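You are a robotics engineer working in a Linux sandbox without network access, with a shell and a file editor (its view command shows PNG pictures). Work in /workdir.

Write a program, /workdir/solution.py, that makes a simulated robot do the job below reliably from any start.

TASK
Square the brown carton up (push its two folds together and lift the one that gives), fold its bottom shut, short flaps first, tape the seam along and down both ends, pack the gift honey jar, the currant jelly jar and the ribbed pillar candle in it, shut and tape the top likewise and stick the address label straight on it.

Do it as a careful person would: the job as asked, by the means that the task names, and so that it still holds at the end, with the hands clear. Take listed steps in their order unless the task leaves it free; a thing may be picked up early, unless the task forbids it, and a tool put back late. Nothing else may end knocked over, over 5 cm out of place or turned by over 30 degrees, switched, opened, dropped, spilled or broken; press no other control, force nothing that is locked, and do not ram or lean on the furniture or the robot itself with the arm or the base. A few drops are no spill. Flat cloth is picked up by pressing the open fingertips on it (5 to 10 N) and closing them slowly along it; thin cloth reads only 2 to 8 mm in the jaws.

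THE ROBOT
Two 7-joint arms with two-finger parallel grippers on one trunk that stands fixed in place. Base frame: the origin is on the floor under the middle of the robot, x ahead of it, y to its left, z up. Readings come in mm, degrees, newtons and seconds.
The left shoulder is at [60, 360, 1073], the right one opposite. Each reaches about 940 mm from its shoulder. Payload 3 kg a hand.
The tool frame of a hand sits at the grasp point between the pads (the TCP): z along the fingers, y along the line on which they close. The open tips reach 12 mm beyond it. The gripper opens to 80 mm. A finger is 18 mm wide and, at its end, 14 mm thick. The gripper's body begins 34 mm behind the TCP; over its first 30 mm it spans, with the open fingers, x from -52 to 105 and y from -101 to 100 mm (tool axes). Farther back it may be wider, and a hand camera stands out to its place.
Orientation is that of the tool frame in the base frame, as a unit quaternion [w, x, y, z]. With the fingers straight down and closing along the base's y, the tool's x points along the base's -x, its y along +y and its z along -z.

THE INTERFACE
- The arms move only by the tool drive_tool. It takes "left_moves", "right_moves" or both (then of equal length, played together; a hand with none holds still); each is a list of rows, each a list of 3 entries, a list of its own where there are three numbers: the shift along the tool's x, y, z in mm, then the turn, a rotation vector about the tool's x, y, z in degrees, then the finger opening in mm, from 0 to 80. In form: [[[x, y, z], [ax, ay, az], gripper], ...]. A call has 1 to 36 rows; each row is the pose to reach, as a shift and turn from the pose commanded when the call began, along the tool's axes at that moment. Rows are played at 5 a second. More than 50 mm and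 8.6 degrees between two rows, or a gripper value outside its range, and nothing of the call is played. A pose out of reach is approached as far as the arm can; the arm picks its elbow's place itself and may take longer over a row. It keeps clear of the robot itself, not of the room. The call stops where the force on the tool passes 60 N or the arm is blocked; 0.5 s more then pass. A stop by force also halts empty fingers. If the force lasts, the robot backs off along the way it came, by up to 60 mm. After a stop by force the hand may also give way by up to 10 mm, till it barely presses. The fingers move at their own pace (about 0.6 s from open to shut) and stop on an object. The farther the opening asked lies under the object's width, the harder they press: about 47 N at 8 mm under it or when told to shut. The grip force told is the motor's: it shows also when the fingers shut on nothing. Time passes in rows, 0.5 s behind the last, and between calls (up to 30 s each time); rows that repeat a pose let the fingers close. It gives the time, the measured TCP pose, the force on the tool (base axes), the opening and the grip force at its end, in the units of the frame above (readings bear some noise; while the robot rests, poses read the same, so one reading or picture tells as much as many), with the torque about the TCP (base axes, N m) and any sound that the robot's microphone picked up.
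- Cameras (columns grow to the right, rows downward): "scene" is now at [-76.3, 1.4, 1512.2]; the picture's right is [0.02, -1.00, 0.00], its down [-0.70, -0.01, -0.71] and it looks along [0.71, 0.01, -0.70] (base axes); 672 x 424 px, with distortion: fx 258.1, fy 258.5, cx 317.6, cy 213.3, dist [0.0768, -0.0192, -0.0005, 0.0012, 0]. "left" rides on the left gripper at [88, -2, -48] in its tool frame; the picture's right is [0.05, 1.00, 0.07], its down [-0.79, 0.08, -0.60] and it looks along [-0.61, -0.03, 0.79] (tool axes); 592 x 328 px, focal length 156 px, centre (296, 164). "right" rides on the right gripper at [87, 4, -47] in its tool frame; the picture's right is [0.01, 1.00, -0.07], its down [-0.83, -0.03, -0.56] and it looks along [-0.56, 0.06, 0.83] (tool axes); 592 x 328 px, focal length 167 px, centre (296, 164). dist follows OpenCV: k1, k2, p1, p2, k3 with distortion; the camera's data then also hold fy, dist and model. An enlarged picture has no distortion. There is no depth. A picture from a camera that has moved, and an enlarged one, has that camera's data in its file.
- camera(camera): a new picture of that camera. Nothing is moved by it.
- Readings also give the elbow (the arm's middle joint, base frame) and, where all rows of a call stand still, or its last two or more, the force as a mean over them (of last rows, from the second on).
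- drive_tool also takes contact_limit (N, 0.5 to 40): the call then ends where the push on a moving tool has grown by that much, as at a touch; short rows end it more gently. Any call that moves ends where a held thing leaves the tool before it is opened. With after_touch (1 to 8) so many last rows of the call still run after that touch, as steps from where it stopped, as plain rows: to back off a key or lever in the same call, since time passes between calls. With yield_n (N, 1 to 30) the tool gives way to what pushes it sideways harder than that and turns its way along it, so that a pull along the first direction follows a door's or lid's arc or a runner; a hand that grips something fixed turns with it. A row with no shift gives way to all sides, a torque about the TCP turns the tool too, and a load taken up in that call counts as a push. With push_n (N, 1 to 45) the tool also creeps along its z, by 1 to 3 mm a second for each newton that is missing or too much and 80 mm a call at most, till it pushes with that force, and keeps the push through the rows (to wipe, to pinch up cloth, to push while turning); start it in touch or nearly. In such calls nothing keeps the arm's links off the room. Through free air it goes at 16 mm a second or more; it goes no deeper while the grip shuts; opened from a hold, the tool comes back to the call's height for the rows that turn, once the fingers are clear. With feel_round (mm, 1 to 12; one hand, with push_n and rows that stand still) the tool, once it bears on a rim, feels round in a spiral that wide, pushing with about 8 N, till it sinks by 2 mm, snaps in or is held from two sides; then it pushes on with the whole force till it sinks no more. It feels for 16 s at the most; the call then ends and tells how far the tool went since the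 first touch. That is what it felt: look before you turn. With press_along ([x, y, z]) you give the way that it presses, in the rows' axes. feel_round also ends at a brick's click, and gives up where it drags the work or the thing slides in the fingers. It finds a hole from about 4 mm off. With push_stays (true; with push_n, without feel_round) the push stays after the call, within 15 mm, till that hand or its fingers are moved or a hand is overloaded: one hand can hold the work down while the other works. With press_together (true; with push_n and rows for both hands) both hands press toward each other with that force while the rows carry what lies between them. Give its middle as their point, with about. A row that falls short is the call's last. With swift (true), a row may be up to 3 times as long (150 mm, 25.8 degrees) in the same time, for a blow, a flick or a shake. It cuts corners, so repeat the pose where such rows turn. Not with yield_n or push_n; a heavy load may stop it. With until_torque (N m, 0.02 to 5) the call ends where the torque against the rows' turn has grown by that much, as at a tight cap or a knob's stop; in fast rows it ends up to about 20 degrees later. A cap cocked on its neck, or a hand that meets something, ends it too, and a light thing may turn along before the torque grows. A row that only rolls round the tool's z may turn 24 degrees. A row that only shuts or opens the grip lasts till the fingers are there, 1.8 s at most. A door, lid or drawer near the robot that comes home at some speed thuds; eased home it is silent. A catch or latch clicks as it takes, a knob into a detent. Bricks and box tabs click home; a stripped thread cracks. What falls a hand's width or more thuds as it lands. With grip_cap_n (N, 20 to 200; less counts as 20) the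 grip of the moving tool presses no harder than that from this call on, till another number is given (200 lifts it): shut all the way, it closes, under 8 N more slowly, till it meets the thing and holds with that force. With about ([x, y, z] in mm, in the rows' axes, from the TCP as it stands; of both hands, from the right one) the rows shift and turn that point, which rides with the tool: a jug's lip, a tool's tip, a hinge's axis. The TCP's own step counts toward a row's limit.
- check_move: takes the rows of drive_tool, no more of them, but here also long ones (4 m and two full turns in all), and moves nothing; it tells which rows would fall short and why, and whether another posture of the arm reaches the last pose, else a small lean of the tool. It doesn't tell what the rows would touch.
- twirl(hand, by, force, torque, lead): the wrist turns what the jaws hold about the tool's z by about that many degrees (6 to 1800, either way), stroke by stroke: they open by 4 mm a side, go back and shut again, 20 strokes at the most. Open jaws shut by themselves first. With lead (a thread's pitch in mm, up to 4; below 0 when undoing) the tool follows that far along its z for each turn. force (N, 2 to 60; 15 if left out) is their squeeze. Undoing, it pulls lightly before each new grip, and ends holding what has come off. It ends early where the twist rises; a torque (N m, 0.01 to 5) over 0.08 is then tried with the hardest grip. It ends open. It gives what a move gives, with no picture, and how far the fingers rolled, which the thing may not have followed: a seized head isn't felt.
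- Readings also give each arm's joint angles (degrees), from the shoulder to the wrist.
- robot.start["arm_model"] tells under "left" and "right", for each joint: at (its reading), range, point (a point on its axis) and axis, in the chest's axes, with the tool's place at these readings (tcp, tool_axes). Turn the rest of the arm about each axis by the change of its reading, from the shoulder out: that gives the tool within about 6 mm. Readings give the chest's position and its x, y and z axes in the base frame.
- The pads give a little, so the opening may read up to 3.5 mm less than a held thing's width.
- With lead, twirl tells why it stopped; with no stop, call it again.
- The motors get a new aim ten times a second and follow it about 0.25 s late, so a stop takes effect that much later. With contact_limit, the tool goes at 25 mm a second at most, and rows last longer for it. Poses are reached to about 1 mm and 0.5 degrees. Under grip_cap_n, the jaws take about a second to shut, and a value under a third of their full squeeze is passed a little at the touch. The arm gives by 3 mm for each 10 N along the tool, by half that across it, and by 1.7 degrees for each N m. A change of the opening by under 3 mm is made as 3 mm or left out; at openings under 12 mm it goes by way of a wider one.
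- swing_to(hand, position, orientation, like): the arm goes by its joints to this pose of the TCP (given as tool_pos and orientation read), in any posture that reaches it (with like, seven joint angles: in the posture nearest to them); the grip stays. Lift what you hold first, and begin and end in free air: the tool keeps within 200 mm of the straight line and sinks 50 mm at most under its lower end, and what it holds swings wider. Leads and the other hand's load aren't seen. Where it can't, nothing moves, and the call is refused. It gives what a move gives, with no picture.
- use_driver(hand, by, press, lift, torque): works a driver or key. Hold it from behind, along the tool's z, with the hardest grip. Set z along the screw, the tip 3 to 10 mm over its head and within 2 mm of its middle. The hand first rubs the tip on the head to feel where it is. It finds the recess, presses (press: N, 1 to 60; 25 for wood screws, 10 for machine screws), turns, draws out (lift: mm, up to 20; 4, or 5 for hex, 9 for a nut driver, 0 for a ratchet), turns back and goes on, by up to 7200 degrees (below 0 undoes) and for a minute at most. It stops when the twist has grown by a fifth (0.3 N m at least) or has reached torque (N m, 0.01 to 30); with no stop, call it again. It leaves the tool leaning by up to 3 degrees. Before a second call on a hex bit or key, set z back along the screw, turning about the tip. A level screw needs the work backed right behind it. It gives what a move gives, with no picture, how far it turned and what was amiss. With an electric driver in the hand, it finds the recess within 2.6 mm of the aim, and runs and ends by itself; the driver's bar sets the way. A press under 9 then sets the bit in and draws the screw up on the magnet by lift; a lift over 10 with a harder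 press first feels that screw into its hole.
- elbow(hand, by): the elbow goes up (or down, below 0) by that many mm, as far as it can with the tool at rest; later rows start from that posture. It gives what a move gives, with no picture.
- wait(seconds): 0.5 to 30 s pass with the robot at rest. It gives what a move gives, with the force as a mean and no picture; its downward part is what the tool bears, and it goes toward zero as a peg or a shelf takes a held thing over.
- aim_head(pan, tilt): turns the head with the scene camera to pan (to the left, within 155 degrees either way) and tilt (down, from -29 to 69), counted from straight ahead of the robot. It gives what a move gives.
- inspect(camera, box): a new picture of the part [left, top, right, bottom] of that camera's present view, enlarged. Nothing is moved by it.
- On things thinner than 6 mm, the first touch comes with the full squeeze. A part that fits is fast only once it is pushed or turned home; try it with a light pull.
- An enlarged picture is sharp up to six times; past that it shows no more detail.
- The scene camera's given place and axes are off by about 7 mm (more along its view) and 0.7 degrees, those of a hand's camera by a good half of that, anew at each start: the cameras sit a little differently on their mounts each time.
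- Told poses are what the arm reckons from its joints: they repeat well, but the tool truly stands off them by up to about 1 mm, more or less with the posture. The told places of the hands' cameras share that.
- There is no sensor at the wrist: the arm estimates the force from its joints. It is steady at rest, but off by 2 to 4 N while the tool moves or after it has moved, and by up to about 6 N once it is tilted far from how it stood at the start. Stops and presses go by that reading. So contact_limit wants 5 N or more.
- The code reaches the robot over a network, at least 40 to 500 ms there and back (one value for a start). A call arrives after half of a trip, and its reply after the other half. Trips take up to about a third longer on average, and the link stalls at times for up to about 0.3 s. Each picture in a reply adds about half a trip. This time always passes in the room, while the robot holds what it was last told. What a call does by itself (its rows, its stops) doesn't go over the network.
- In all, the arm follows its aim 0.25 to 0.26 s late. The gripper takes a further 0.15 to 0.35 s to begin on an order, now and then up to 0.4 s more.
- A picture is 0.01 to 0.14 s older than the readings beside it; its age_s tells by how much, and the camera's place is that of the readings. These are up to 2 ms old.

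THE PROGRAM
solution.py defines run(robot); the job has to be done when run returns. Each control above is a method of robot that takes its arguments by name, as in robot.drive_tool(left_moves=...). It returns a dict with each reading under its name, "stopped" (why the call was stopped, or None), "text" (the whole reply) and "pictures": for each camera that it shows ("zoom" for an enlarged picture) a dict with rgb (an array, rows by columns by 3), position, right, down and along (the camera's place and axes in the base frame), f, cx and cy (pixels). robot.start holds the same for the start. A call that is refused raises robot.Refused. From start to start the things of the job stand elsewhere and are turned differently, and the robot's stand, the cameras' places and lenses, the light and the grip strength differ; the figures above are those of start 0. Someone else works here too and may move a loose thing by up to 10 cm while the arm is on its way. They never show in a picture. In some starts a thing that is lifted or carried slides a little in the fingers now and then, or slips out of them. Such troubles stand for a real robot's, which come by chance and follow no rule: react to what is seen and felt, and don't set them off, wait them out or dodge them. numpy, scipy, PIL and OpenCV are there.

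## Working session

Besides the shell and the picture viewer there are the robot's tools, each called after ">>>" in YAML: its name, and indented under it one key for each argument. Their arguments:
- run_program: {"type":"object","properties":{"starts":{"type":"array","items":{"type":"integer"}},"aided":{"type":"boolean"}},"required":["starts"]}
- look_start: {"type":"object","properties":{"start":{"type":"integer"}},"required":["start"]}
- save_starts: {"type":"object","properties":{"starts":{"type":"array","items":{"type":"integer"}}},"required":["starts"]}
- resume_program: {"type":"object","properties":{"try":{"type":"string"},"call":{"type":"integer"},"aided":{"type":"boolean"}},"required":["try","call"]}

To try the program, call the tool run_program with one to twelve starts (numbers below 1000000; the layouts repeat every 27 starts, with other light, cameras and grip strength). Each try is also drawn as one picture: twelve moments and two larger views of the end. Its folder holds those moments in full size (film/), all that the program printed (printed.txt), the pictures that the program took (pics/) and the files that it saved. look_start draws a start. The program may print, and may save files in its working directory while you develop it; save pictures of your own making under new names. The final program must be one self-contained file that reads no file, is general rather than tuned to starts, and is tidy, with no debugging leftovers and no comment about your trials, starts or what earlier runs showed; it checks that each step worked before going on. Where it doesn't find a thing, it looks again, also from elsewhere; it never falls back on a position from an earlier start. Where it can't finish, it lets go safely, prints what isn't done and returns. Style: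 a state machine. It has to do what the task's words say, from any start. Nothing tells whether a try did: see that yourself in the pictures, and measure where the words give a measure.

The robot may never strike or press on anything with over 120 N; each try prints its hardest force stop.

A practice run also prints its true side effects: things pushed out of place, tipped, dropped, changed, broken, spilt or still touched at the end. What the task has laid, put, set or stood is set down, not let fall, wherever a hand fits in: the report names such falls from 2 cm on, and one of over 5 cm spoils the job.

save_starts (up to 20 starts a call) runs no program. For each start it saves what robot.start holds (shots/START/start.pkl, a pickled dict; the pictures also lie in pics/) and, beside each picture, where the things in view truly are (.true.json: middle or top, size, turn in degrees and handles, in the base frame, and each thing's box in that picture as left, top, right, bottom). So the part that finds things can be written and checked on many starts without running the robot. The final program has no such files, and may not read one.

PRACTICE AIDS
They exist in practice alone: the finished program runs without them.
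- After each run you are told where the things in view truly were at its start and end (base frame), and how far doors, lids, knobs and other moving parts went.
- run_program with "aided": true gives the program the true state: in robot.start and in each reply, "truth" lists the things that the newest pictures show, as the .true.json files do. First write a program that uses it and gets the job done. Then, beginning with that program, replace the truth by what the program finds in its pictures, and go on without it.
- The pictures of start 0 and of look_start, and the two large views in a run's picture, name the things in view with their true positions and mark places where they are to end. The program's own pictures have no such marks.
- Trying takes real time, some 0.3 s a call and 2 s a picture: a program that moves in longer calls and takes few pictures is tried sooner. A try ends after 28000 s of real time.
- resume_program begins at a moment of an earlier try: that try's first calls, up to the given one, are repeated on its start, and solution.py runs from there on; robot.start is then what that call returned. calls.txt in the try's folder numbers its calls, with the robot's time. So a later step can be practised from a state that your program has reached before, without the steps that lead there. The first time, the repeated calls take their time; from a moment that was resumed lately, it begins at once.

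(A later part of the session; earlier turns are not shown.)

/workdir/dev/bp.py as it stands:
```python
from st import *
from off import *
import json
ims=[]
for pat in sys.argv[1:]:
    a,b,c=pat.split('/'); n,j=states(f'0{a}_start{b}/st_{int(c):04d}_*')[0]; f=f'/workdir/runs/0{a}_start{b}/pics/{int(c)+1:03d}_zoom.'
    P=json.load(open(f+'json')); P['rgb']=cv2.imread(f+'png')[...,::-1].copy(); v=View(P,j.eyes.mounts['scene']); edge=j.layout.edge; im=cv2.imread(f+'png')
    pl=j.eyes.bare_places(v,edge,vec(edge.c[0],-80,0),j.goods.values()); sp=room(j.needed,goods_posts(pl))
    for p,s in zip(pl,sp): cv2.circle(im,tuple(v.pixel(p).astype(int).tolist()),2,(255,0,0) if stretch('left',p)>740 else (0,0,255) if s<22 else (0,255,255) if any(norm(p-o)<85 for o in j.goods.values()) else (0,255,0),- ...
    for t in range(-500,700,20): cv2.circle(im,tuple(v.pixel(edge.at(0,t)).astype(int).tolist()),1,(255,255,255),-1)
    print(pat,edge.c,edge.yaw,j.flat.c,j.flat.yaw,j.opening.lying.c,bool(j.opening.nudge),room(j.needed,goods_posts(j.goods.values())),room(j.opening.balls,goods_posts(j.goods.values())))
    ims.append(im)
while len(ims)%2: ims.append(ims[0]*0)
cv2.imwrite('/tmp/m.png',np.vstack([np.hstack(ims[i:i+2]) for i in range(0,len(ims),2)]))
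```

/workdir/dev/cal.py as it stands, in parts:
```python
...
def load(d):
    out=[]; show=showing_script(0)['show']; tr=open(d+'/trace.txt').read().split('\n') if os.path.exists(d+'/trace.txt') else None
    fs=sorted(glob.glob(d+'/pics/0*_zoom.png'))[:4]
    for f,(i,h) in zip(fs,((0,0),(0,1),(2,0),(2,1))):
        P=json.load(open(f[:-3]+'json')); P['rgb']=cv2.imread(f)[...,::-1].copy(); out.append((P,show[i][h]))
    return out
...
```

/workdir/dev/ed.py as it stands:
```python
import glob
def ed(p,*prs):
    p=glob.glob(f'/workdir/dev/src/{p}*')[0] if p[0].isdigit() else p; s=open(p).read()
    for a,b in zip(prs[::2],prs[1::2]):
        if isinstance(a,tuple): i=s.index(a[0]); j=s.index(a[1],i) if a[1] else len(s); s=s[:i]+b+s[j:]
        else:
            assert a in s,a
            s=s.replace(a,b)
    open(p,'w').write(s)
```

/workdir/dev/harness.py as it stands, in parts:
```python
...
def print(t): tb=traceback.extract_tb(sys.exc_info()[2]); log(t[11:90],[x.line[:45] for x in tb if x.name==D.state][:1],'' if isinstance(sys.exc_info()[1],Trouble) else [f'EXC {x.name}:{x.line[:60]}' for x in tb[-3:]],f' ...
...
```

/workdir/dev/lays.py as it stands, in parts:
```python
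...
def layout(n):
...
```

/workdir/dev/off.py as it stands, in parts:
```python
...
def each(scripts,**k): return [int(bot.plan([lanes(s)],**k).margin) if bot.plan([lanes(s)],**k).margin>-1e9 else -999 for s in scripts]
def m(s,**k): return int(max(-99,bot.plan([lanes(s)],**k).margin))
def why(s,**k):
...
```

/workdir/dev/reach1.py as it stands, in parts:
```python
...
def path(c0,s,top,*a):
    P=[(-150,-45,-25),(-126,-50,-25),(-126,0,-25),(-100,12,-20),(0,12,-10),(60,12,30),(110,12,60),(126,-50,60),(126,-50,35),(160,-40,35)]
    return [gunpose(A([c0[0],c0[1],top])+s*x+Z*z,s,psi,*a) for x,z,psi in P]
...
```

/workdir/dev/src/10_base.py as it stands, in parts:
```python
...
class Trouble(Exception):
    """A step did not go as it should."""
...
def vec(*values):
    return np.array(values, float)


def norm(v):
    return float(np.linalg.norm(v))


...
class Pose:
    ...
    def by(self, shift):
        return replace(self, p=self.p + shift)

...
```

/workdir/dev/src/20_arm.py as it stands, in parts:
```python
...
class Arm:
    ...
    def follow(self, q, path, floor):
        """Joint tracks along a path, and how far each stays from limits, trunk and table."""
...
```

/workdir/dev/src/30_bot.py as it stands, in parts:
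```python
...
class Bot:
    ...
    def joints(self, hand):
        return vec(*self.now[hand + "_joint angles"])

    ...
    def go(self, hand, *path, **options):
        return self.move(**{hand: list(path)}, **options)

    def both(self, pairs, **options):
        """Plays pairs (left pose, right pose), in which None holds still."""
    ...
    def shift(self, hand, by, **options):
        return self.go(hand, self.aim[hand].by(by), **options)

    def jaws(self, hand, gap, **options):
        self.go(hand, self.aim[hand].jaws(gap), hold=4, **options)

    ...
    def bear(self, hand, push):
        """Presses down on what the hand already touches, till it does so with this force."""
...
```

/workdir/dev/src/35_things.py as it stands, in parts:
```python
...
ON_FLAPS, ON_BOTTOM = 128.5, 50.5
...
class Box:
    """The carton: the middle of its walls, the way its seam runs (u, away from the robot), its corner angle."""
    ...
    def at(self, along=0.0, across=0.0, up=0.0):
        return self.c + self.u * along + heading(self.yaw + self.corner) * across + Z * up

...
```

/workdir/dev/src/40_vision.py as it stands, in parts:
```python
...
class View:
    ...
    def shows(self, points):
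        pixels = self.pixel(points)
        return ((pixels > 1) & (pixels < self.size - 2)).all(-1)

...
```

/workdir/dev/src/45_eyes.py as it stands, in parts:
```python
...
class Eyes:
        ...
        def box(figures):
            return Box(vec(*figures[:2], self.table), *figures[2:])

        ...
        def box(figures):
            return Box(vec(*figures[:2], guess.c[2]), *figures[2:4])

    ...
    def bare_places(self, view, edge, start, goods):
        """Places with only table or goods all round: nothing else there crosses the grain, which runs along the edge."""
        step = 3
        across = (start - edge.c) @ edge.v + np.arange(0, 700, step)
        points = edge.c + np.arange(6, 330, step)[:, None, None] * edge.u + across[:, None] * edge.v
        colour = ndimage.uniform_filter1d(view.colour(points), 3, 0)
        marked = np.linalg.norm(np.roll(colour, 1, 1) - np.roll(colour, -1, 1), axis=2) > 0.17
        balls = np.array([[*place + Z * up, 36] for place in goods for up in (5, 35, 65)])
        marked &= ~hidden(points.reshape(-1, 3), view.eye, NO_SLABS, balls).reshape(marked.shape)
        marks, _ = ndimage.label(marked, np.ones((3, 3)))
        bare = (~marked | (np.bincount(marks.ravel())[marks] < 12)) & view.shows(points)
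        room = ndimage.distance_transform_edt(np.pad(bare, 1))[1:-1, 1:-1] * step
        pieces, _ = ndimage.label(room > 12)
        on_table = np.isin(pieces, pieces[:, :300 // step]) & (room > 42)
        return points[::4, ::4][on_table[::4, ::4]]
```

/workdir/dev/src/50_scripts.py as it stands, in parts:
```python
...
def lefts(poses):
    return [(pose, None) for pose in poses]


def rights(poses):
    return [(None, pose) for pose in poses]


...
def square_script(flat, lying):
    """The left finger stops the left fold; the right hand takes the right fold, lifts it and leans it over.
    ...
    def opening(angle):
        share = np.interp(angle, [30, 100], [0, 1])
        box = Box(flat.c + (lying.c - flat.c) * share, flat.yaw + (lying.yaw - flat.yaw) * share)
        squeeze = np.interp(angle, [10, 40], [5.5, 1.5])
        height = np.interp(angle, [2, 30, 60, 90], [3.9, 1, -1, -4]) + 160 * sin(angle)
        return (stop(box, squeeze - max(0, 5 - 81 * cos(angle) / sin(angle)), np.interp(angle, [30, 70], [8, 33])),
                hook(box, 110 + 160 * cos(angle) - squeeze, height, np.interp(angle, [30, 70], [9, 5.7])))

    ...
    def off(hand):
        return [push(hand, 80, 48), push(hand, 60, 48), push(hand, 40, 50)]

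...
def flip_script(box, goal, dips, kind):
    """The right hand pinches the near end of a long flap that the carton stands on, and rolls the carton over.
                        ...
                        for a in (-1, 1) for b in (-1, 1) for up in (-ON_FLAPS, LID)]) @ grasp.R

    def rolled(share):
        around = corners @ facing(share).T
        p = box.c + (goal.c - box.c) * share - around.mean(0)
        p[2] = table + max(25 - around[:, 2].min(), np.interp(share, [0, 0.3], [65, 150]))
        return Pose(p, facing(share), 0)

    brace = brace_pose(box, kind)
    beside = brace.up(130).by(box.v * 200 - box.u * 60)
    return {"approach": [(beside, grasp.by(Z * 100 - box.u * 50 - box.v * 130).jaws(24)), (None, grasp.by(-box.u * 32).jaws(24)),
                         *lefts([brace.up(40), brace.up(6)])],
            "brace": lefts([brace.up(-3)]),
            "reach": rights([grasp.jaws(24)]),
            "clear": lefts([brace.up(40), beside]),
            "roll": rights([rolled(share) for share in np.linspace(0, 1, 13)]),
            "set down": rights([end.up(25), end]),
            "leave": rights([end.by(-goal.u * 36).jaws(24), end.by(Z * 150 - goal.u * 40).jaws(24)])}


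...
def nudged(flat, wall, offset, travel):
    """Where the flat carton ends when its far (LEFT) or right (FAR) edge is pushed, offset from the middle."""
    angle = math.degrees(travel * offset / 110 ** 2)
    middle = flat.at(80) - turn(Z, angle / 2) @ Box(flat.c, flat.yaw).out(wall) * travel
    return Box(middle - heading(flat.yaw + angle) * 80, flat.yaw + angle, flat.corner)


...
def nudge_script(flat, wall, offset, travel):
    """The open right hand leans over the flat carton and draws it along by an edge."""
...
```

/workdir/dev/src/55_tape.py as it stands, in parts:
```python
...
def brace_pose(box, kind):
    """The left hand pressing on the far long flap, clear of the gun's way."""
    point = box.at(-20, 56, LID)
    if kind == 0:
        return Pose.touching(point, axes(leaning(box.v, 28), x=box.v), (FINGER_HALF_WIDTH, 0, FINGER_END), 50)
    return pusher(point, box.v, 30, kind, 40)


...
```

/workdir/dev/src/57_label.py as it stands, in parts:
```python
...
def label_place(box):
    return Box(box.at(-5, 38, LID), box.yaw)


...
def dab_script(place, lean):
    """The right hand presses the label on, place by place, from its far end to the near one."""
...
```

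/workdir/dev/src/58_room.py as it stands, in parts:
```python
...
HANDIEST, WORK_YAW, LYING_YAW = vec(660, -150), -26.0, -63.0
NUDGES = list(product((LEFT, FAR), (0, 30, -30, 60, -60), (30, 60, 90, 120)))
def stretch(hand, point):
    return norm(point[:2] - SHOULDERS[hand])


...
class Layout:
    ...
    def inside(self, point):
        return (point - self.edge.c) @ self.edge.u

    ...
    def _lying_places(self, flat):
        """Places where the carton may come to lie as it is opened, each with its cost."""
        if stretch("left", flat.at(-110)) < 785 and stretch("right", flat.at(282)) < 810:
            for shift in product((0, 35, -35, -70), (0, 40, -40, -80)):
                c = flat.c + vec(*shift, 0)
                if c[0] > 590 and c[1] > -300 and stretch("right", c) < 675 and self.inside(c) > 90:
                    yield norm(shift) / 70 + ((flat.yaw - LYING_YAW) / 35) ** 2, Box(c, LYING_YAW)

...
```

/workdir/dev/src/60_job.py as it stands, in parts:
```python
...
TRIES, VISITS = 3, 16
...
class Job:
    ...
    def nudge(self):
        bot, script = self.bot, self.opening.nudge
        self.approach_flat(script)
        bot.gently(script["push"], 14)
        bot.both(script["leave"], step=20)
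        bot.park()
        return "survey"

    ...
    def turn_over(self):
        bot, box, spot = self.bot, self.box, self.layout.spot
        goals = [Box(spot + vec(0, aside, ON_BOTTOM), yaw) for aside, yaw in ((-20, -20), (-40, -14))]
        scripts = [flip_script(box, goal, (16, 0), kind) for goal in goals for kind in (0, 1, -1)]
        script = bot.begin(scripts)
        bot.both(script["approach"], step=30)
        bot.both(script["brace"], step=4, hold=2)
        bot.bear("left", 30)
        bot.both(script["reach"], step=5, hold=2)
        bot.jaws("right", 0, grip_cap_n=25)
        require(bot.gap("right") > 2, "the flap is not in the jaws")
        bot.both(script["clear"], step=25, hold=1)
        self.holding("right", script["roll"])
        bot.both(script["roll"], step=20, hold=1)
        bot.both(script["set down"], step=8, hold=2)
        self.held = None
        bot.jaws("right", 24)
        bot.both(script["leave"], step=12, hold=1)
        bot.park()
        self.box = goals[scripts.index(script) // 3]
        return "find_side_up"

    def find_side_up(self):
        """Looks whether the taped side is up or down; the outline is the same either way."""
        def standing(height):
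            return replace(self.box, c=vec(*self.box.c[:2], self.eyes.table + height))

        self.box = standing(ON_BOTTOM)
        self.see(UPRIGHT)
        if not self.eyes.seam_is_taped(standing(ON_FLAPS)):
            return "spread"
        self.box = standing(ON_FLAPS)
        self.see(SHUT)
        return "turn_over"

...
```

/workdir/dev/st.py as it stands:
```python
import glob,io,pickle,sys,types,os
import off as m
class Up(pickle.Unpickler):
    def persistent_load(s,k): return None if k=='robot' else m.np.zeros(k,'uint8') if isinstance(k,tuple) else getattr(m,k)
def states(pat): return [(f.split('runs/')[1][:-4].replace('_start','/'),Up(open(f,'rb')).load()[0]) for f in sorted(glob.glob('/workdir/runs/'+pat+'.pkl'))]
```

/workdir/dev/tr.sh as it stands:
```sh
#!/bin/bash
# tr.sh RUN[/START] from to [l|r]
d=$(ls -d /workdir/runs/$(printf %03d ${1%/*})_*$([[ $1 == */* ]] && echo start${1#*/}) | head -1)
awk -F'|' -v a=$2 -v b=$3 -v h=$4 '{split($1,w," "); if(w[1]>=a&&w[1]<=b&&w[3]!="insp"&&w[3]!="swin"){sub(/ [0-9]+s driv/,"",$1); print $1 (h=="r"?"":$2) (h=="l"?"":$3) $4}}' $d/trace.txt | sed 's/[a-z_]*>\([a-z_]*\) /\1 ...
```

View /tmp/m.png

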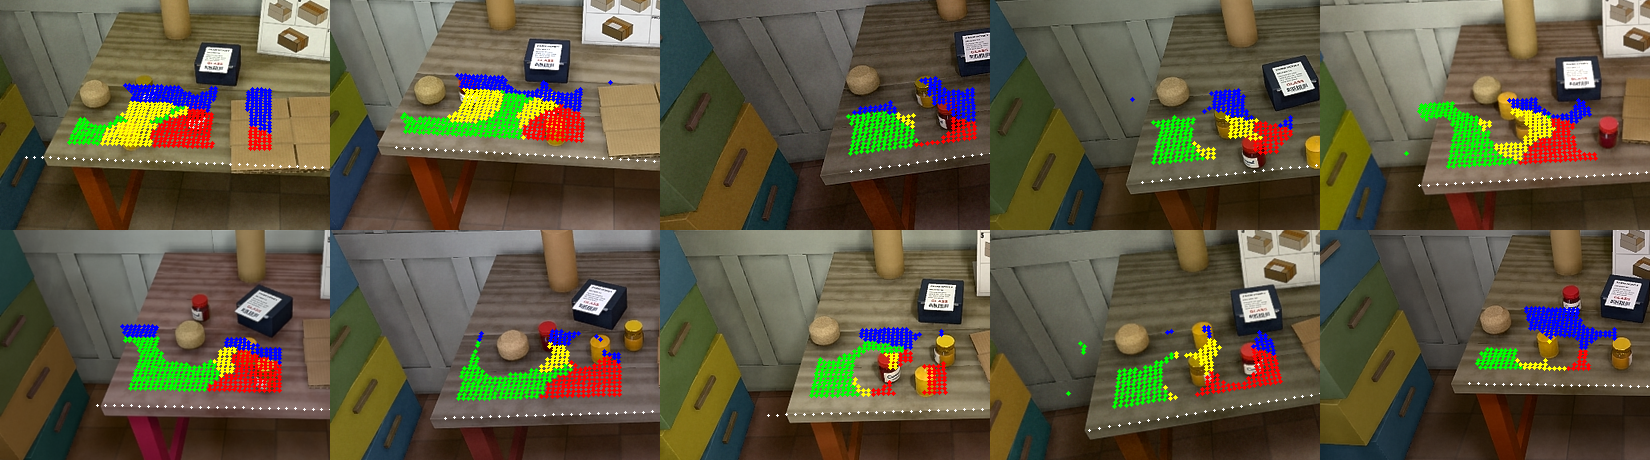

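```bash
cd /workdir/dev; cat > e1.py <<'E'
from ed import ed
ed('45','''        marked = np.linalg.norm(np.roll(colour, 1, 1) - np.roll(colour, -1, 1), axis=2) > 0.17
''','''        change = np.roll(colour, 1, 1) - np.roll(colour, -1, 1)
        marked = (np.linalg.norm(change, axis=2) > 0.17) | (np.linalg.norm(np.median(change, 0), axis=1) > 0.035)
''')
E
python e1.py; python bp.py 86/9/30 86/17/30 86/6/30 86/13/30 86/0/30 86/1/30 86/2/30 86/3/30 84/4/30 86/14/30 >/dev/null; python - <<'E'
import cv2,numpy as np
im=cv2.imread('/tmp/m.png'); H,W=424,672
T=[im[r*H+70:r*H+300,c*W:c*W+330] for r in range(5) for c in range(2)]
cv2.imwrite('/tmp/m.png',cv2.resize(np.vstack([np.hstack(T[:5]),np.hstack(T[5:])]),None,fx=.8,fy=.8,interpolation=cv2.INTER_AREA))
E
cat > t6.py <<'E'
from st import *
from off import *
import off
n,j=states('086_start6/st_0147*')[0]; off.bot=j.bot; L=j.layout; f=j.flat
print(stretch("left", f.at(-110)),stretch("right", f.at(282)),L.inside(f.c),L.inside(f.at(80)),L.spot,L.inside(L.spot))
for sh in ((70,40),(100,40),(70,80),(100,80)):
    b=Box(f.c+vec(*sh,0),LYING_YAW); print(sh,L.inside(b.c),stretch('right',b.c),why(square_script(f,b)))
E
python t6.py; for r in 86 84; do for s in 0 1 2 4 6 13 14 17; do python - $r $s <<'E'
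import sys
sys.path.insert(0,'/workdir/dev')
from st import *
from off import *
S=[(n,j) for n,j in states(f'0{sys.argv[1]}_start{sys.argv[2]}/st_0[01]*_[ns][uq][du]*')]
for (n,j),(_,k) in zip(S,S[1:]):
    if 'nudge' not in n: continue
    nd=next(nd for nd in NUDGES if norm(nudge_script(j.flat,*nd)['push'][-1][1].p-j.opening.nudge['push'][-1][1].p)<.01); e=nudged(j.flat,*nd)
    print(n[:7],nd,'miss',(k.flat.at(80)-e.at(80))[:2],round(k.flat.yaw-e.yaw),end='; ')
E
done; done
```

```text
749.8611315369343 640.6123817573936 42.93300295601589 74.47823061489251 [ 670. -180.  746.] 114.4442700440944
(70, 40) 107.53645983470253 598.1425219767483 13 | left 13 (j6 29 @clear0; trunk 32 @aloft) | right 57 (j4 57 @crease0; trunk 112 @leave0) | apart 102 @crease0 end-/wside hh 112
(100, 40) 137.3128443839422 627.8344729164854 13 | left 13 (j2 24 @open4; trunk 91 @give1) | right 59 (j2 59 @land0; trunk 114 @leave0) | apart 102 @crease0 end-/wside hh 112
(70, 80) 102.66168609849663 605.2948929885931 13 | left 13 (j6 26 @clear0; trunk 32 @aloft) | right 58 (j4 58 @crease0; trunk 108 @leave0) | apart 106 @crease0 end-/wside hh 112
(100, 80) 132.43807064773628 634.6523113198979 14 | left 14 (j2 25 @give1; trunk 91 @give1) | right 59 (j2 59 @land0; trunk 110 @leave0) | apart 105 @crease0 end-/wside hh 112
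086/0/s ((0, 1), 60, 60) miss [-2.  5.] -4; 086/1/s ((0, 1), 60, 60) miss [-0.  4.] -4; 086/4/s ((1, 0), 60, 30) miss [ 11. -28.] -9; 086/4/s ((1, 0), 60, 30) miss [ 11. -28.] -8; 086/6/s ((0, 1), -60, 120) miss [0. 2.] 0; 086/13/ ((0, 1), 30, 90) miss [0. 8.] -4; 086/13/ ((1, 0), 30, 30) miss [ 0. -2.] -1; 086/14/ ((1, 0), 60, 90) miss [-15. -13.] 5; 086/17/ ((0, 1), 0, 30) miss [2. 4.] -2; 084/1/s ((0, 1), 60, 60) miss [-2.  5.] -4; 084/2/s ((0, 1), 60, 60) miss [-3.  7.] -4; 084/4/s ((1, 0), 60, 30) miss [-4. -6.] 1; 084/4/s ((1, 0), 0, 30) miss [ 4. -4.] 0; 084/6/s ((0, 1), -60, 120) miss [1. 4.] 0; 084/6/s ((1, 0), 30, 120) miss [-4. -2.] 0; 084/13/ ((0, 1), 30, 90) miss [0. 7.] -4; 084/13/ ((1, 0), 30, 30) miss [-0. -4.] 0; 084/17/ ((0, 1), 0, 30) miss [2. 6.] -3; 
```

View /tmp/m.png

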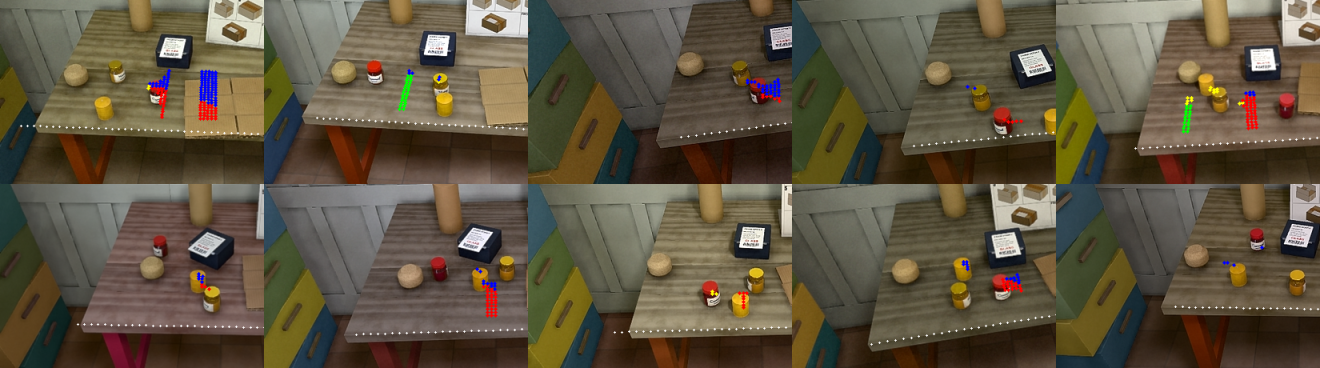

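```bash
cd /workdir/dev; cat > e1.py <<'E'
from ed import ed
ed('45','''        marked = (np.linalg.norm(change, axis=2) > 0.17) | (np.linalg.norm(np.median(change, 0), axis=1) > 0.035)
''','''        marked = np.linalg.norm(change, axis=2) > 0.17
''','np.arange(0, 700, step)','np.arange(0, 800, step)',
('        room = ndimage.distance','        return points[::4'),'''        ends = np.linalg.norm(np.median(change * view.shows(points)[..., None], 0), axis=1)
        bare[:, 330 // step + np.argmax(ends[330 // step:-1]):] = False
        free = ndimage.distance_transform_edt(np.pad(bare, 1))[1:-1, 1:-1] * step > 42
''','[on_table[::4, ::4]]','[free[::4, ::4]]',
'''"""Places with only table or goods all round: nothing else there crosses the grain, which runs along the edge."""''',
'''"""Places with only table or goods all round: no other thing there, nor the table's end, crosses the grain."""''')
ed('58','product((0, 35, -35, -70), (0, 40, -40, -80))','product((0, 35, -35, 70, -70), (0, 40, -40, 80, -80))')
E
python e1.py; python bp.py 86/9/30 86/17/30 86/6/30 86/13/30 86/0/30 86/1/30 86/2/30 86/3/30 84/4/30 86/14/30 >/dev/null; python - <<'E'
import cv2,numpy as np
im=cv2.imread('/tmp/m.png'); H,W=424,672
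T=[im[r*H+70:r*H+300,c*W:c*W+330] for r in range(5) for c in range(2)]
cv2.imwrite('/tmp/m.png',cv2.resize(np.vstack([np.hstack(T[:5]),np.hstack(T[5:])]),None,fx=.8,fy=.8,interpolation=cv2.INTER_AREA))
E
cat src/57_label.py; for s in 0 1 3 14 17; do n=$(grep -o '=turn_over@[0-9]*' ../runs/086_start$s/log.txt | head -1 | cut -d@ -f2); grep -A1 =check_tape ../runs/086_start$s/log.txt | sed -n 2p | cut -c1-70;  ./tr.sh 86/$s $((n+4)) $((n+12)) | grep -E "approach|reach|jaws"; done
```

```text
# ---------------------------------------------------------------- the label
# Its place is given as a Box: its middle, and the way from its free end to the end that rests on the feeder.

OVERHANG, PINCHED = 28.5, 15.0


def label_place(box):
    return Box(box.at(-5, 38, LID), box.yaw)


def shove_script(box, travel):
    """The open left hand pushes the shut carton to the right by its left wall."""
    def fingers(travel):
        return Pose.touching(box.at(0, HALF_WIDTH - travel, LID - 28), axes(-Z, x=box.v), (-FINGER_HALF_WIDTH, 0, FINGER_END), 80)

    return {"approach": lefts([fingers(-12).up(60)]),
            "push": lefts([fingers(-12), fingers(travel)]),
            "leave": lefts([fingers(travel - 10), fingers(travel - 10).up(70)])}


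def label_script(label, place):
    """The left hand, pointing down and ahead, peels the label off its feeder and brings it down on its place."""
    def pinch(label):
        R = axes(label.u * cos(40) - Z * sin(40), x=label.v)
        return Pose.touching(label.at(OVERHANG - LABEL_HALF_LENGTH), R, (0, 0, FINGER_END + OVERHANG - PINCHED), 0)

    take, lay = pinch(label).up(5), pinch(place)
    laid = lay.by(place.u * 3 + Z * 17)
    return {"approach": lefts([take.by(Z * 80 - label.u * 45).jaws(50), take.by(-label.u * 40).jaws(50)]),
            "reach": lefts([take.jaws(50)]),
            "peel": lefts([take.by(Z * 50 + label.u * 16), take.by(Z * 120 + label.u * 16)]),
            "carry": lefts([lay.by(place.u * 34 + Z * 100)]),
            "lay": lefts([lay.by(place.u * ahead + Z * up) for ahead, up in ((34, 70), (18, 52), (7, 32))] + [laid]),
            "let go": lefts([laid.by(-place.u * 35).jaws(10)]),
            "leave": lefts([laid.by(Z * 30 - place.u * 80 + place.v * 90).jaws(10), laid.by(Z * 100 - place.u * 90 + place.v * 220).jaws(10)])}


def dab_script(place, lean):
    """The right hand presses the label on, place by place, from its far end to the near one."""
    def finger(along):
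        R = axes(leaning(place.u, lean), x=place.u)
        return Pose.touching(place.at(along), R, (FINGER_HALF_WIDTH, 0, FINGER_END), 24)

    return {"approach": rights([finger(44).by(Z * 90 + place.u * 30), finger(44).up(12)]),
            "dabs": rights([finger(along) for along in (44, 14, -14, -44)])}
   upri 678,-155,-22,88 [nan,nan,nan,nan] tilt 90 e 1,-1,-0,0 [90,90,9
269 turn_over approach l* 681,-100,944 F-1,-1,0 T0.1,0.1,0 g50.2/0 r* 584,-30,786 F2,2,0 T-0.2,-0.5,-0.1 g23.8/0 
274 turn_over reach l 684,-99,936 F3,1,24 T0.3,0.4,-0.1 g50.2/0 r* 598,-33,786 F-28,6,4 T-0.2,-0.5,-0.6 g24.6/3 
275 jaws l 689,-96,936 F15,1,21 T0.3,0.4,-0.3 g48.8/0 r* 602,-39,785 F-23,-1,4 T-0.1,-0.4,-0.4 g0/24 
277 jaws l 687,-99,936 F14,-2,22 T0.1,0.5,-0.2 g48.8/0 r* 604,-34,786 F-13,10,1 T-0.2,-0.5,-0.4 g15.6/0 
   upri 680,-151,-25,88 [nan,nan,nan,nan] tilt 90 e 0,0,-1,-1 [90,90,9
301 turn_over approach l* 686,-96,944 F0,-1,2 T0.1,-0.1,0 g50/0 r* 592,-21,785 F1,0,4 T0.1,0.1,0.4 g23.8/0 
306 turn_over reach l 688,-96,938 F-1,0,25 T0.4,0.2,0 g50/0 r* 617,-31,786 F-7,3,4 T-0.3,0.1,0.1 g24.1/0 
307 jaws l 688,-96,938 F1,-2,24 T0.3,0.2,-0.1 g49.7/0 r* 618,-34,784 F-7,0,2 T-0.3,0.3,0.4 g2.8/28 
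   upri 674,-148,-26,88 [nan,nan,nan,nan] tilt 90 e 2,-0,0,-0 [90,90,9
306 turn_over approach l* 683,-92,941 F0,0,0 T0.2,0.1,-0.1 g49.7/0 r* 591,-17,781 F-2,5,0 T0.1,-0.2,-0.4 g23.8/0 
312 turn_over reach l 684,-92,933 F-4,3,27 T0.2,0.5,-0.1 g50.3/1 r* 615,-28,780 F-8,10,-2 T0.1,-0.2,-0.7 g23.8/0 
313 jaws l 684,-93,933 F-1,1,27 T0.2,0.5,-0.1 g50.3/1 r* 616,-30,779 F-7,7,-2 T-0.3,-0.2,-0.7 g3.1/22 
   upri 691,-194,-23,88 [nan,nan,nan,nan] tilt 90 e 1,1,-0,0 [90,90,93
267 turn_over approach l* 696,-137,932 F0,0,3 T0.1,-0.1,-0.1 g50.3/0 r* 600,-65,774 F-1,-2,-3 T-0.3,-0.5,0.1 g24.2/0 
273 turn_over reach l 699,-136,925 F2,-1,26 T0.3,0.2,-0.1 g50.4/0 r* 624,-74,775 F-10,1,0 T-0.3,-0.4,0.1 g24.1/0 
274 jaws l 699,-136,925 F4,-2,26 T0.1,0.3,-0.1 g50.3/0 r* 625,-76,773 F-8,-1,-2 T-0.4,-0.3,0.1 g2.8/29 
   upri 710,-136,-25,88 [nan,nan,nan,nan] tilt 90 e 0,-0,1,0 [90,90,90
300 turn_over approach l* 715,-81,940 F-1,3,1 T-0.3,0,0.1 g50.2/0 r* 618,-8,780 F3,-1,0 T0,0.3,-0.1 g23.6/0 
305 turn_over reach l 716,-80,931 F-5,3,26 T0.2,0,0.2 g50.2/0 r* 644,-18,780 F-3,3,3 T-0.1,0.3,-0.3 g23.9/0 
306 jaws l 716,-81,931 F-1,-1,26 T0.2,0.1,0.1 g50.2/0 r* 645,-18,778 F-2,3,0 T-0.3,0.2,-0.1 g2.8/25 
```

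View /tmp/m.png

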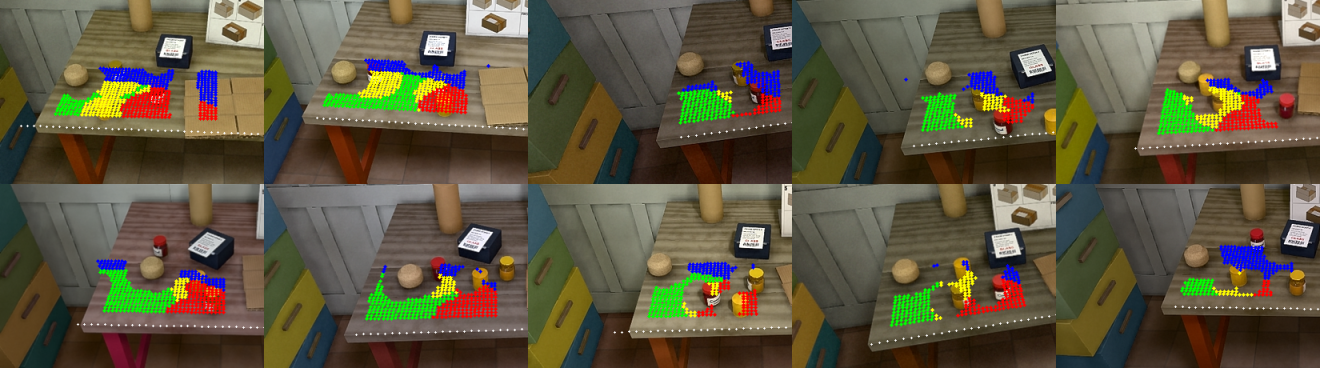

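```bash
cd /workdir/dev; cat > low.py <<'E'
import glob,pickle,sys
for pat in sys.argv[1:]:
  for d in sorted(glob.glob('/workdir/runs/'+pat)):
    out=[]
    for f in sorted(glob.glob(d+'/see_*upright*'))[:6]:
        T=pickle.load(open(f,'rb'))['truth']; i=T.get('brown carton inside',{})
        out.append(f.split('see_')[1][1:4]+':'+','.join(f"{w[0]}{T[k]['now']:.0f}" for w in('back','front','left','right') if (k:=f'brown carton {w} top flap') in T)+f" {i.get('top',[0,0])[0]:.0f},{i.get('top',[0,0])[1]:.0f},{i.get('yaw',0):.0f}")
    if out: print(d[-11:],' | '.join(out))
E
python low.py '086*' '084*'; ./tr.sh 86/0 99 122 | cut -c1-150 | grep -v "park\|bear"
```

```text
/086_start0 106: 675,-137,-26 | 125: 663,-144,-20 | 156: 672,-156,-23 | 179:b8,f-1,l0 674,-153,-23 | 256: 675,-154,-22 | 282: 692,-164,-26
/086_start1 134: 649,-144,-26 | 153: 644,-143,-19 | 183: 666,-137,-26 | 205:b1,f3,l0 672,-148,-26 | 288: 677,-150,-25 | 317: 672,-180,-13
086_start13 168: 651,-184,-26 | 187: 649,-188,-21 | 217: 661,-183,-26 | 241:b-0,f1,l0 660,-185,-26 | 279: 660,-186,-26 | 281: 660,-186,-26
086_start14 106: 663,-184,-26 | 125: 658,-187,-20 | 151: 670,-187,-28 | 172:b1,f2,l0 682,-192,-25 | 254: 688,-193,-23 | 284: 686,-223,-14
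086_start17 134: 681,-142,-26 | 153: 677,-145,-19 | 184: 697,-135,-26 | 208:b2,f4,l0 701,-133,-26 | 287: 707,-135,-25 | 316: 705,-189,-16
/086_start3 139: 645,-143,-26 | 158: 645,-143,-17 | 188: 665,-136,-27 | 211:b3,f3,l0 669,-145,-26 | 293: 671,-147,-26 | 323: 672,-184,-14
/084_start1 134: 666,-148,-26 | 152: 643,-145,-19 | 179: 662,-144,-26 | 195: 668,-150,-25 | 218:b0,f4,l0 674,-158,-24 | 301: 676,-158,-23
084_start13 152: 646,-204,-27 | 173: 646,-208,-25 | 175: 646,-208,-25 | 184: 654,-225,-22 | 186: 654,-225,-22 | 189: 654,-225,-22
084_start17 150: 693,-148,-26 | 169: 677,-146,-19 | 194: 691,-142,-26 | 218:b4,f3,l0 698,-149,-25 | 287: 699,-151,-25 | 289: 699,-151,-25
/084_start2 134: 663,-150,-26 | 153: 648,-147,-19 | 184: 665,-140,-28 | 206:b3,f2,l0 670,-146,-28 | 289: 671,-147,-27 | 295: 671,-147,-27
/084_start3 116: 659,-149,-26 | 135: 645,-146,-17 | 164: 666,-138,-27 | 186:b2,f4,l-0 668,-138,-26 | 262: 670,-140,-26 | 291: 670,-186,-15
/084_start4 124: 682,-149,-26 | 142: 667,-146,-18 | 171: 684,-141,-23 | 187: 690,-148,-22 | 209:b1,f1,l-0 695,-156,-20 | 278: 696,-158,-20
/084_start6 165: 673,-180,-26 | 184: 658,-177,-19 | 209: 672,-173,-26 | 232:b-12,f2,l0 676,-184,-26 | 299: 678,-185,-26 | 301: 678,-185,-26
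99 stand_up raise l 401,449,1300 F-1,0,0 T0,-0.1,-0.1 g40.2/0 r* 726,-82,1022 F1,2,-2 T-0.2,-0.1,-0.1 g3.4/24 
100 stand_up set down l 401,449,1300 F-1,0,0 T0,-0.1,-0.1 g40.2/0 r* 726,-82,993 F0,3,1 T-0.3,-0.1,-0.2 g3.4/24 
101 jaws l 401,449,1300 F-1,0,0 T0,-0.1,-0.1 g40.2/0 r* 726,-83,991 F0,2,-1 T-0.4,-0.1,-0.1 g30.4/0 
102 stand_up leave l 401,449,1300 F-1,0,1 T0.1,-0.2,-0.1 g40.2/0 r* 725,-83,1052 F2,0,-1 T-0.2,0.2,0 g30.4/0 
107 spread>swing l* 400,450,1300 F-1,-1,0 T0.1,-0.1,0 g44.2/0 r 400,-450,1300 F-1,2,0 T-0.1,-0.3,0 g30.4/0 
109 spread>swing l 544,120,1074 F-1,0,1 T0,0,0 g44.2/0 r* 400,-450,1300 F-1,2,0 T-0.3,-0.3,0 g0/0 
111 spread approach l* 688,-53,1044 F0,0,2 T0.1,-0.1,0 g44.2/0 r* 659,-321,1052 F0,1,1 T-0.2,-0.3,0.1 g0/0 
112 gently straddle l* 688,-54,989 F0,1,2 T-0.1,0.1,0 g44.2/0 r 659,-321,1052 F0,1,1 T-0.3,-0.3,0 g0/0 
113 jaws l* 688,-54,988 F0,1,2 T-0.2,0.1,0 g3.4/24 r 659,-321,1052 F0,1,1 T-0.3,-0.3,0 g0/0 
114 spread draw l* 673,-62,988 F0,2,6 T0,0.1,0 g3.4/24 r 659,-321,1052 F0,1,1 T-0.2,-0.3,0 g0/0 
117 spread enter l 673,-62,988 F-2,3,12 T0.1,0.1,0 g3.4/24 r* 694,-217,992 F-2,1,-2 T-0.4,-0.5,0 g0/0 
118 gently bend right l 672,-63,988 F-1,2,11 T0,0.2,-0.2 g3.4/24 r* 674,-279,904 F2,0,7 T0,-0.3,0.1 g0/0 
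119 spread off right l 672,-63,988 F-2,2,12 T0,0.1,-0.2 g3.4/24 r* 678,-266,979 F-1,0,0 T-0.1,-0.3,-0.1 g0/0 
120 jaws l* 672,-63,988 F0,1,2 T-0.1,0.1,0 g43.4/0 r 678,-266,978 F-2,0,0 T-0.1,-0.4,-0.1 g0/0 
121 spread leave l* 673,-63,1048 F0,0,0 T0.1,0.1,0 g43.4/0 r* 678,-266,1058 F0,2,0 T-0.3,-0.2,0 g0/0 
```

```bash
cd /workdir/dev; cat > e1.py <<'E'
from ed import ed
ed('50','''    brace = brace_pose(box, kind)
    beside''','''    brace, ready = brace_pose(box, kind).by(box.v * 12), grasp.by(box.v * 2).jaws(32)
    beside''',
'''[(beside, grasp.by(Z * 100 - box.u * 50 - box.v * 130).jaws(24)), (None, grasp.by(-box.u * 32).jaws(24)),''',
'''[(beside, ready.by(Z * 100 - box.u * 50 - box.v * 130)), (None, ready.by(-box.u * 32)),''',
'''"reach": rights([grasp.jaws(24)]),''','''"reach": rights([ready]),''')
ed('60','''        bot.bear("left", 30)
        bot.both(script["reach"], step=5, hold=2)
''','''        self.poke_in(script["reach"][-1][1])
''','''    def find_side_up(self):''','''    def poke_in(self, goal):
        """A long flap that leans inward blocks the short one; the bracing hand then draws the carton over its foot."""
        bot, start, aside = self.bot, self.bot.aim["right"], -self.box.v * 8
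        for tried in range(TRIES):
            bot.bear("left", 30)
            if not bot.go("right", start.by(aside * tried), goal.by(aside * tried), step=5, hold=2, contact_limit=18):
                return
            bot.go("right", start, step=8)
            bot.bear("left", 14)
            bot.shift("left", aside, step=3)
        raise Trouble("the short flap does not give way to the finger")

    def find_side_up(self):''')
E
python e1.py; cat > t6.py <<'E'
from st import *
from off import *
import off
for n,j in states('086*/st_*_turn_over'):
    off.bot=j.bot; box,spot=j.box,j.layout.spot
    goals = [Box(spot + vec(0, aside, ON_BOTTOM), yaw) for aside, yaw in ((-20, -20), (-40, -14))]
    S=[flip_script(box, goal, (16, 0), kind) for goal in goals for kind in (0, 1, -1)]; e=each(S); print(n[:14],box.c[:2],round(box.yaw),e,why(S[np.argmax(e)]))
for n,j in states('086*/st_*_stick_label'):
    off.bot=j.bot; place=label_place(j.box); s=j.labelling
    A=j.bot.arms['left']; tr,_=A.follow(j.bot.joints('left')[None],[j.bot.aim['left']]+[p[0] for p in s['lay']],0); j.bot.now['left_joint angles']=tr[0][-1]; j.bot.aim['left']=s['lay'][-1][0]
    for lean in(15,5,25,-5): print(n[:6],j.box.c[:2],lean,why({"hold": lefts([j.bot.aim["left"]]), **dab_script(place, lean)},staying=['left']))
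E
python t6.py | sed 's/; trunk [0-9]* @[a-z0-9 ]*//g'
```

```text
086/0/st_0265_ [ 678. -156.] -22 [3, 3, 3, 7, 7, 7] 8 | left 41 (j4 41 @clear0) | right 8 (j7 8 @leave1) | apart 126 @reach0 end-/wrist hh 57
086/0/st_0284_ [ 694. -166.] -26 [3, 3, 3, 7, 7, 7] 7 | left 25 (j4 25 @clear0) | right 7 (j7 8 @leave1) | apart 128 @reach0 end-/wrist hh 56
086/0/st_0304_ [ 712. -177.] -29 [-10, -8, -8, -10, -8, -8] -9 | left -9 (j4 -7 @brace0) | right 3 (j7 3 @leave1) | apart 123 @reach0 cam/wrist hh 48
086/1/st_0297_ [ 680. -151.] -26 [3, 3, 3, 6, 6, 6] 7 | left 37 (j4 37 @clear0) | right 7 (j7 7 @leave1) | apart 126 @reach0 end-/wrist hh 56
086/14/st_0263 [ 692. -194.] -23 [6, 6, 6, 9, 9, 9] 10 | left 24 (j4 24 @clear0) | right 10 (j4 10 @leave1) | apart 124 @reach0 end-/wrist hh 56
086/17/st_0296 [ 710. -137.] -24 [3, 3, 3, 7, 7, 7] 7 | left 29 (j4 29 @clear0) | right 7 (j7 7 @leave1) | apart 128 @reach0 end-/wrist hh 57
086/3/st_0302_ [ 675. -148.] -26 [3, 3, 3, 7, 7, 7] 8 | left 39 (j4 39 @clear0) | right 8 (j7 8 @leave1) | apart 127 @reach0 end-/wrist hh 56
086/1/ [ 663. -153.] 15 -3 | left 36 (j5 36 @aloft) | right 44 (j4 44 @approach0) | apart -4 @dabs3 end+/l7 hh -46
086/1/ [ 663. -153.] 5 -8 | left 36 (j5 36 @aloft) | right 55 (j4 55 @approach0) | apart -14 @dabs3 end+/l7 hh -66
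086/1/ [ 663. -153.] 25 6 | left 36 (j5 36 @aloft) | right 30 (j4 30 @approach0) | apart 13 @dabs3 end+/l7 hh -28
086/1/ [ 663. -153.] -5 -9 | left 36 (j5 36 @aloft) | right 57 (j2 57 @dabs0) | apart -16 @dabs2 end+/l7 hh -63
086/14 [ 685. -197.] 15 -3 | left 46 (j2 46 @aloft) | right 38 (j4 38 @approach0) | apart -4 @dabs3 end+/l7 hh -46
086/14 [ 685. -197.] 5 -8 | left 46 (j2 46 @aloft) | right 51 (j4 51 @approach0) | apart -14 @dabs3 end+/l7 hh -66
086/14 [ 685. -197.] 25 6 | left 46 (j2 46 @aloft) | right 19 (j4 19 @approach0) | apart 13 @dabs3 end+/l7 hh -28
086/14 [ 685. -197.] -5 -9 | left 46 (j2 46 @aloft) | right 49 (j2 49 @dabs0) | apart -16 @dabs2 end+/l7 hh -63
086/17 [ 697. -158.] 15 -3 | left 48 (j5 48 @aloft) | right 24 (j4 24 @approach0) | apart -4 @dabs3 end+/l7 hh -46
086/17 [ 697. -158.] 5 -8 | left 48 (j5 48 @aloft) | right 41 (j4 41 @approach0) | apart -14 @dabs3 end+/l7 hh -66
086/17 [ 697. -158.] 25 -19 | left 48 (j5 48 @aloft) | right -19 (j4 -4 @hold0) | apart -22 @dabs3 wside/wside hh -28
086/17 [ 697. -158.] -5 -10 | left 48 (j5 48 @aloft) | right 46 (j2 46 @dabs0) | apart -18 @dabs3 wside/top hh -63
```

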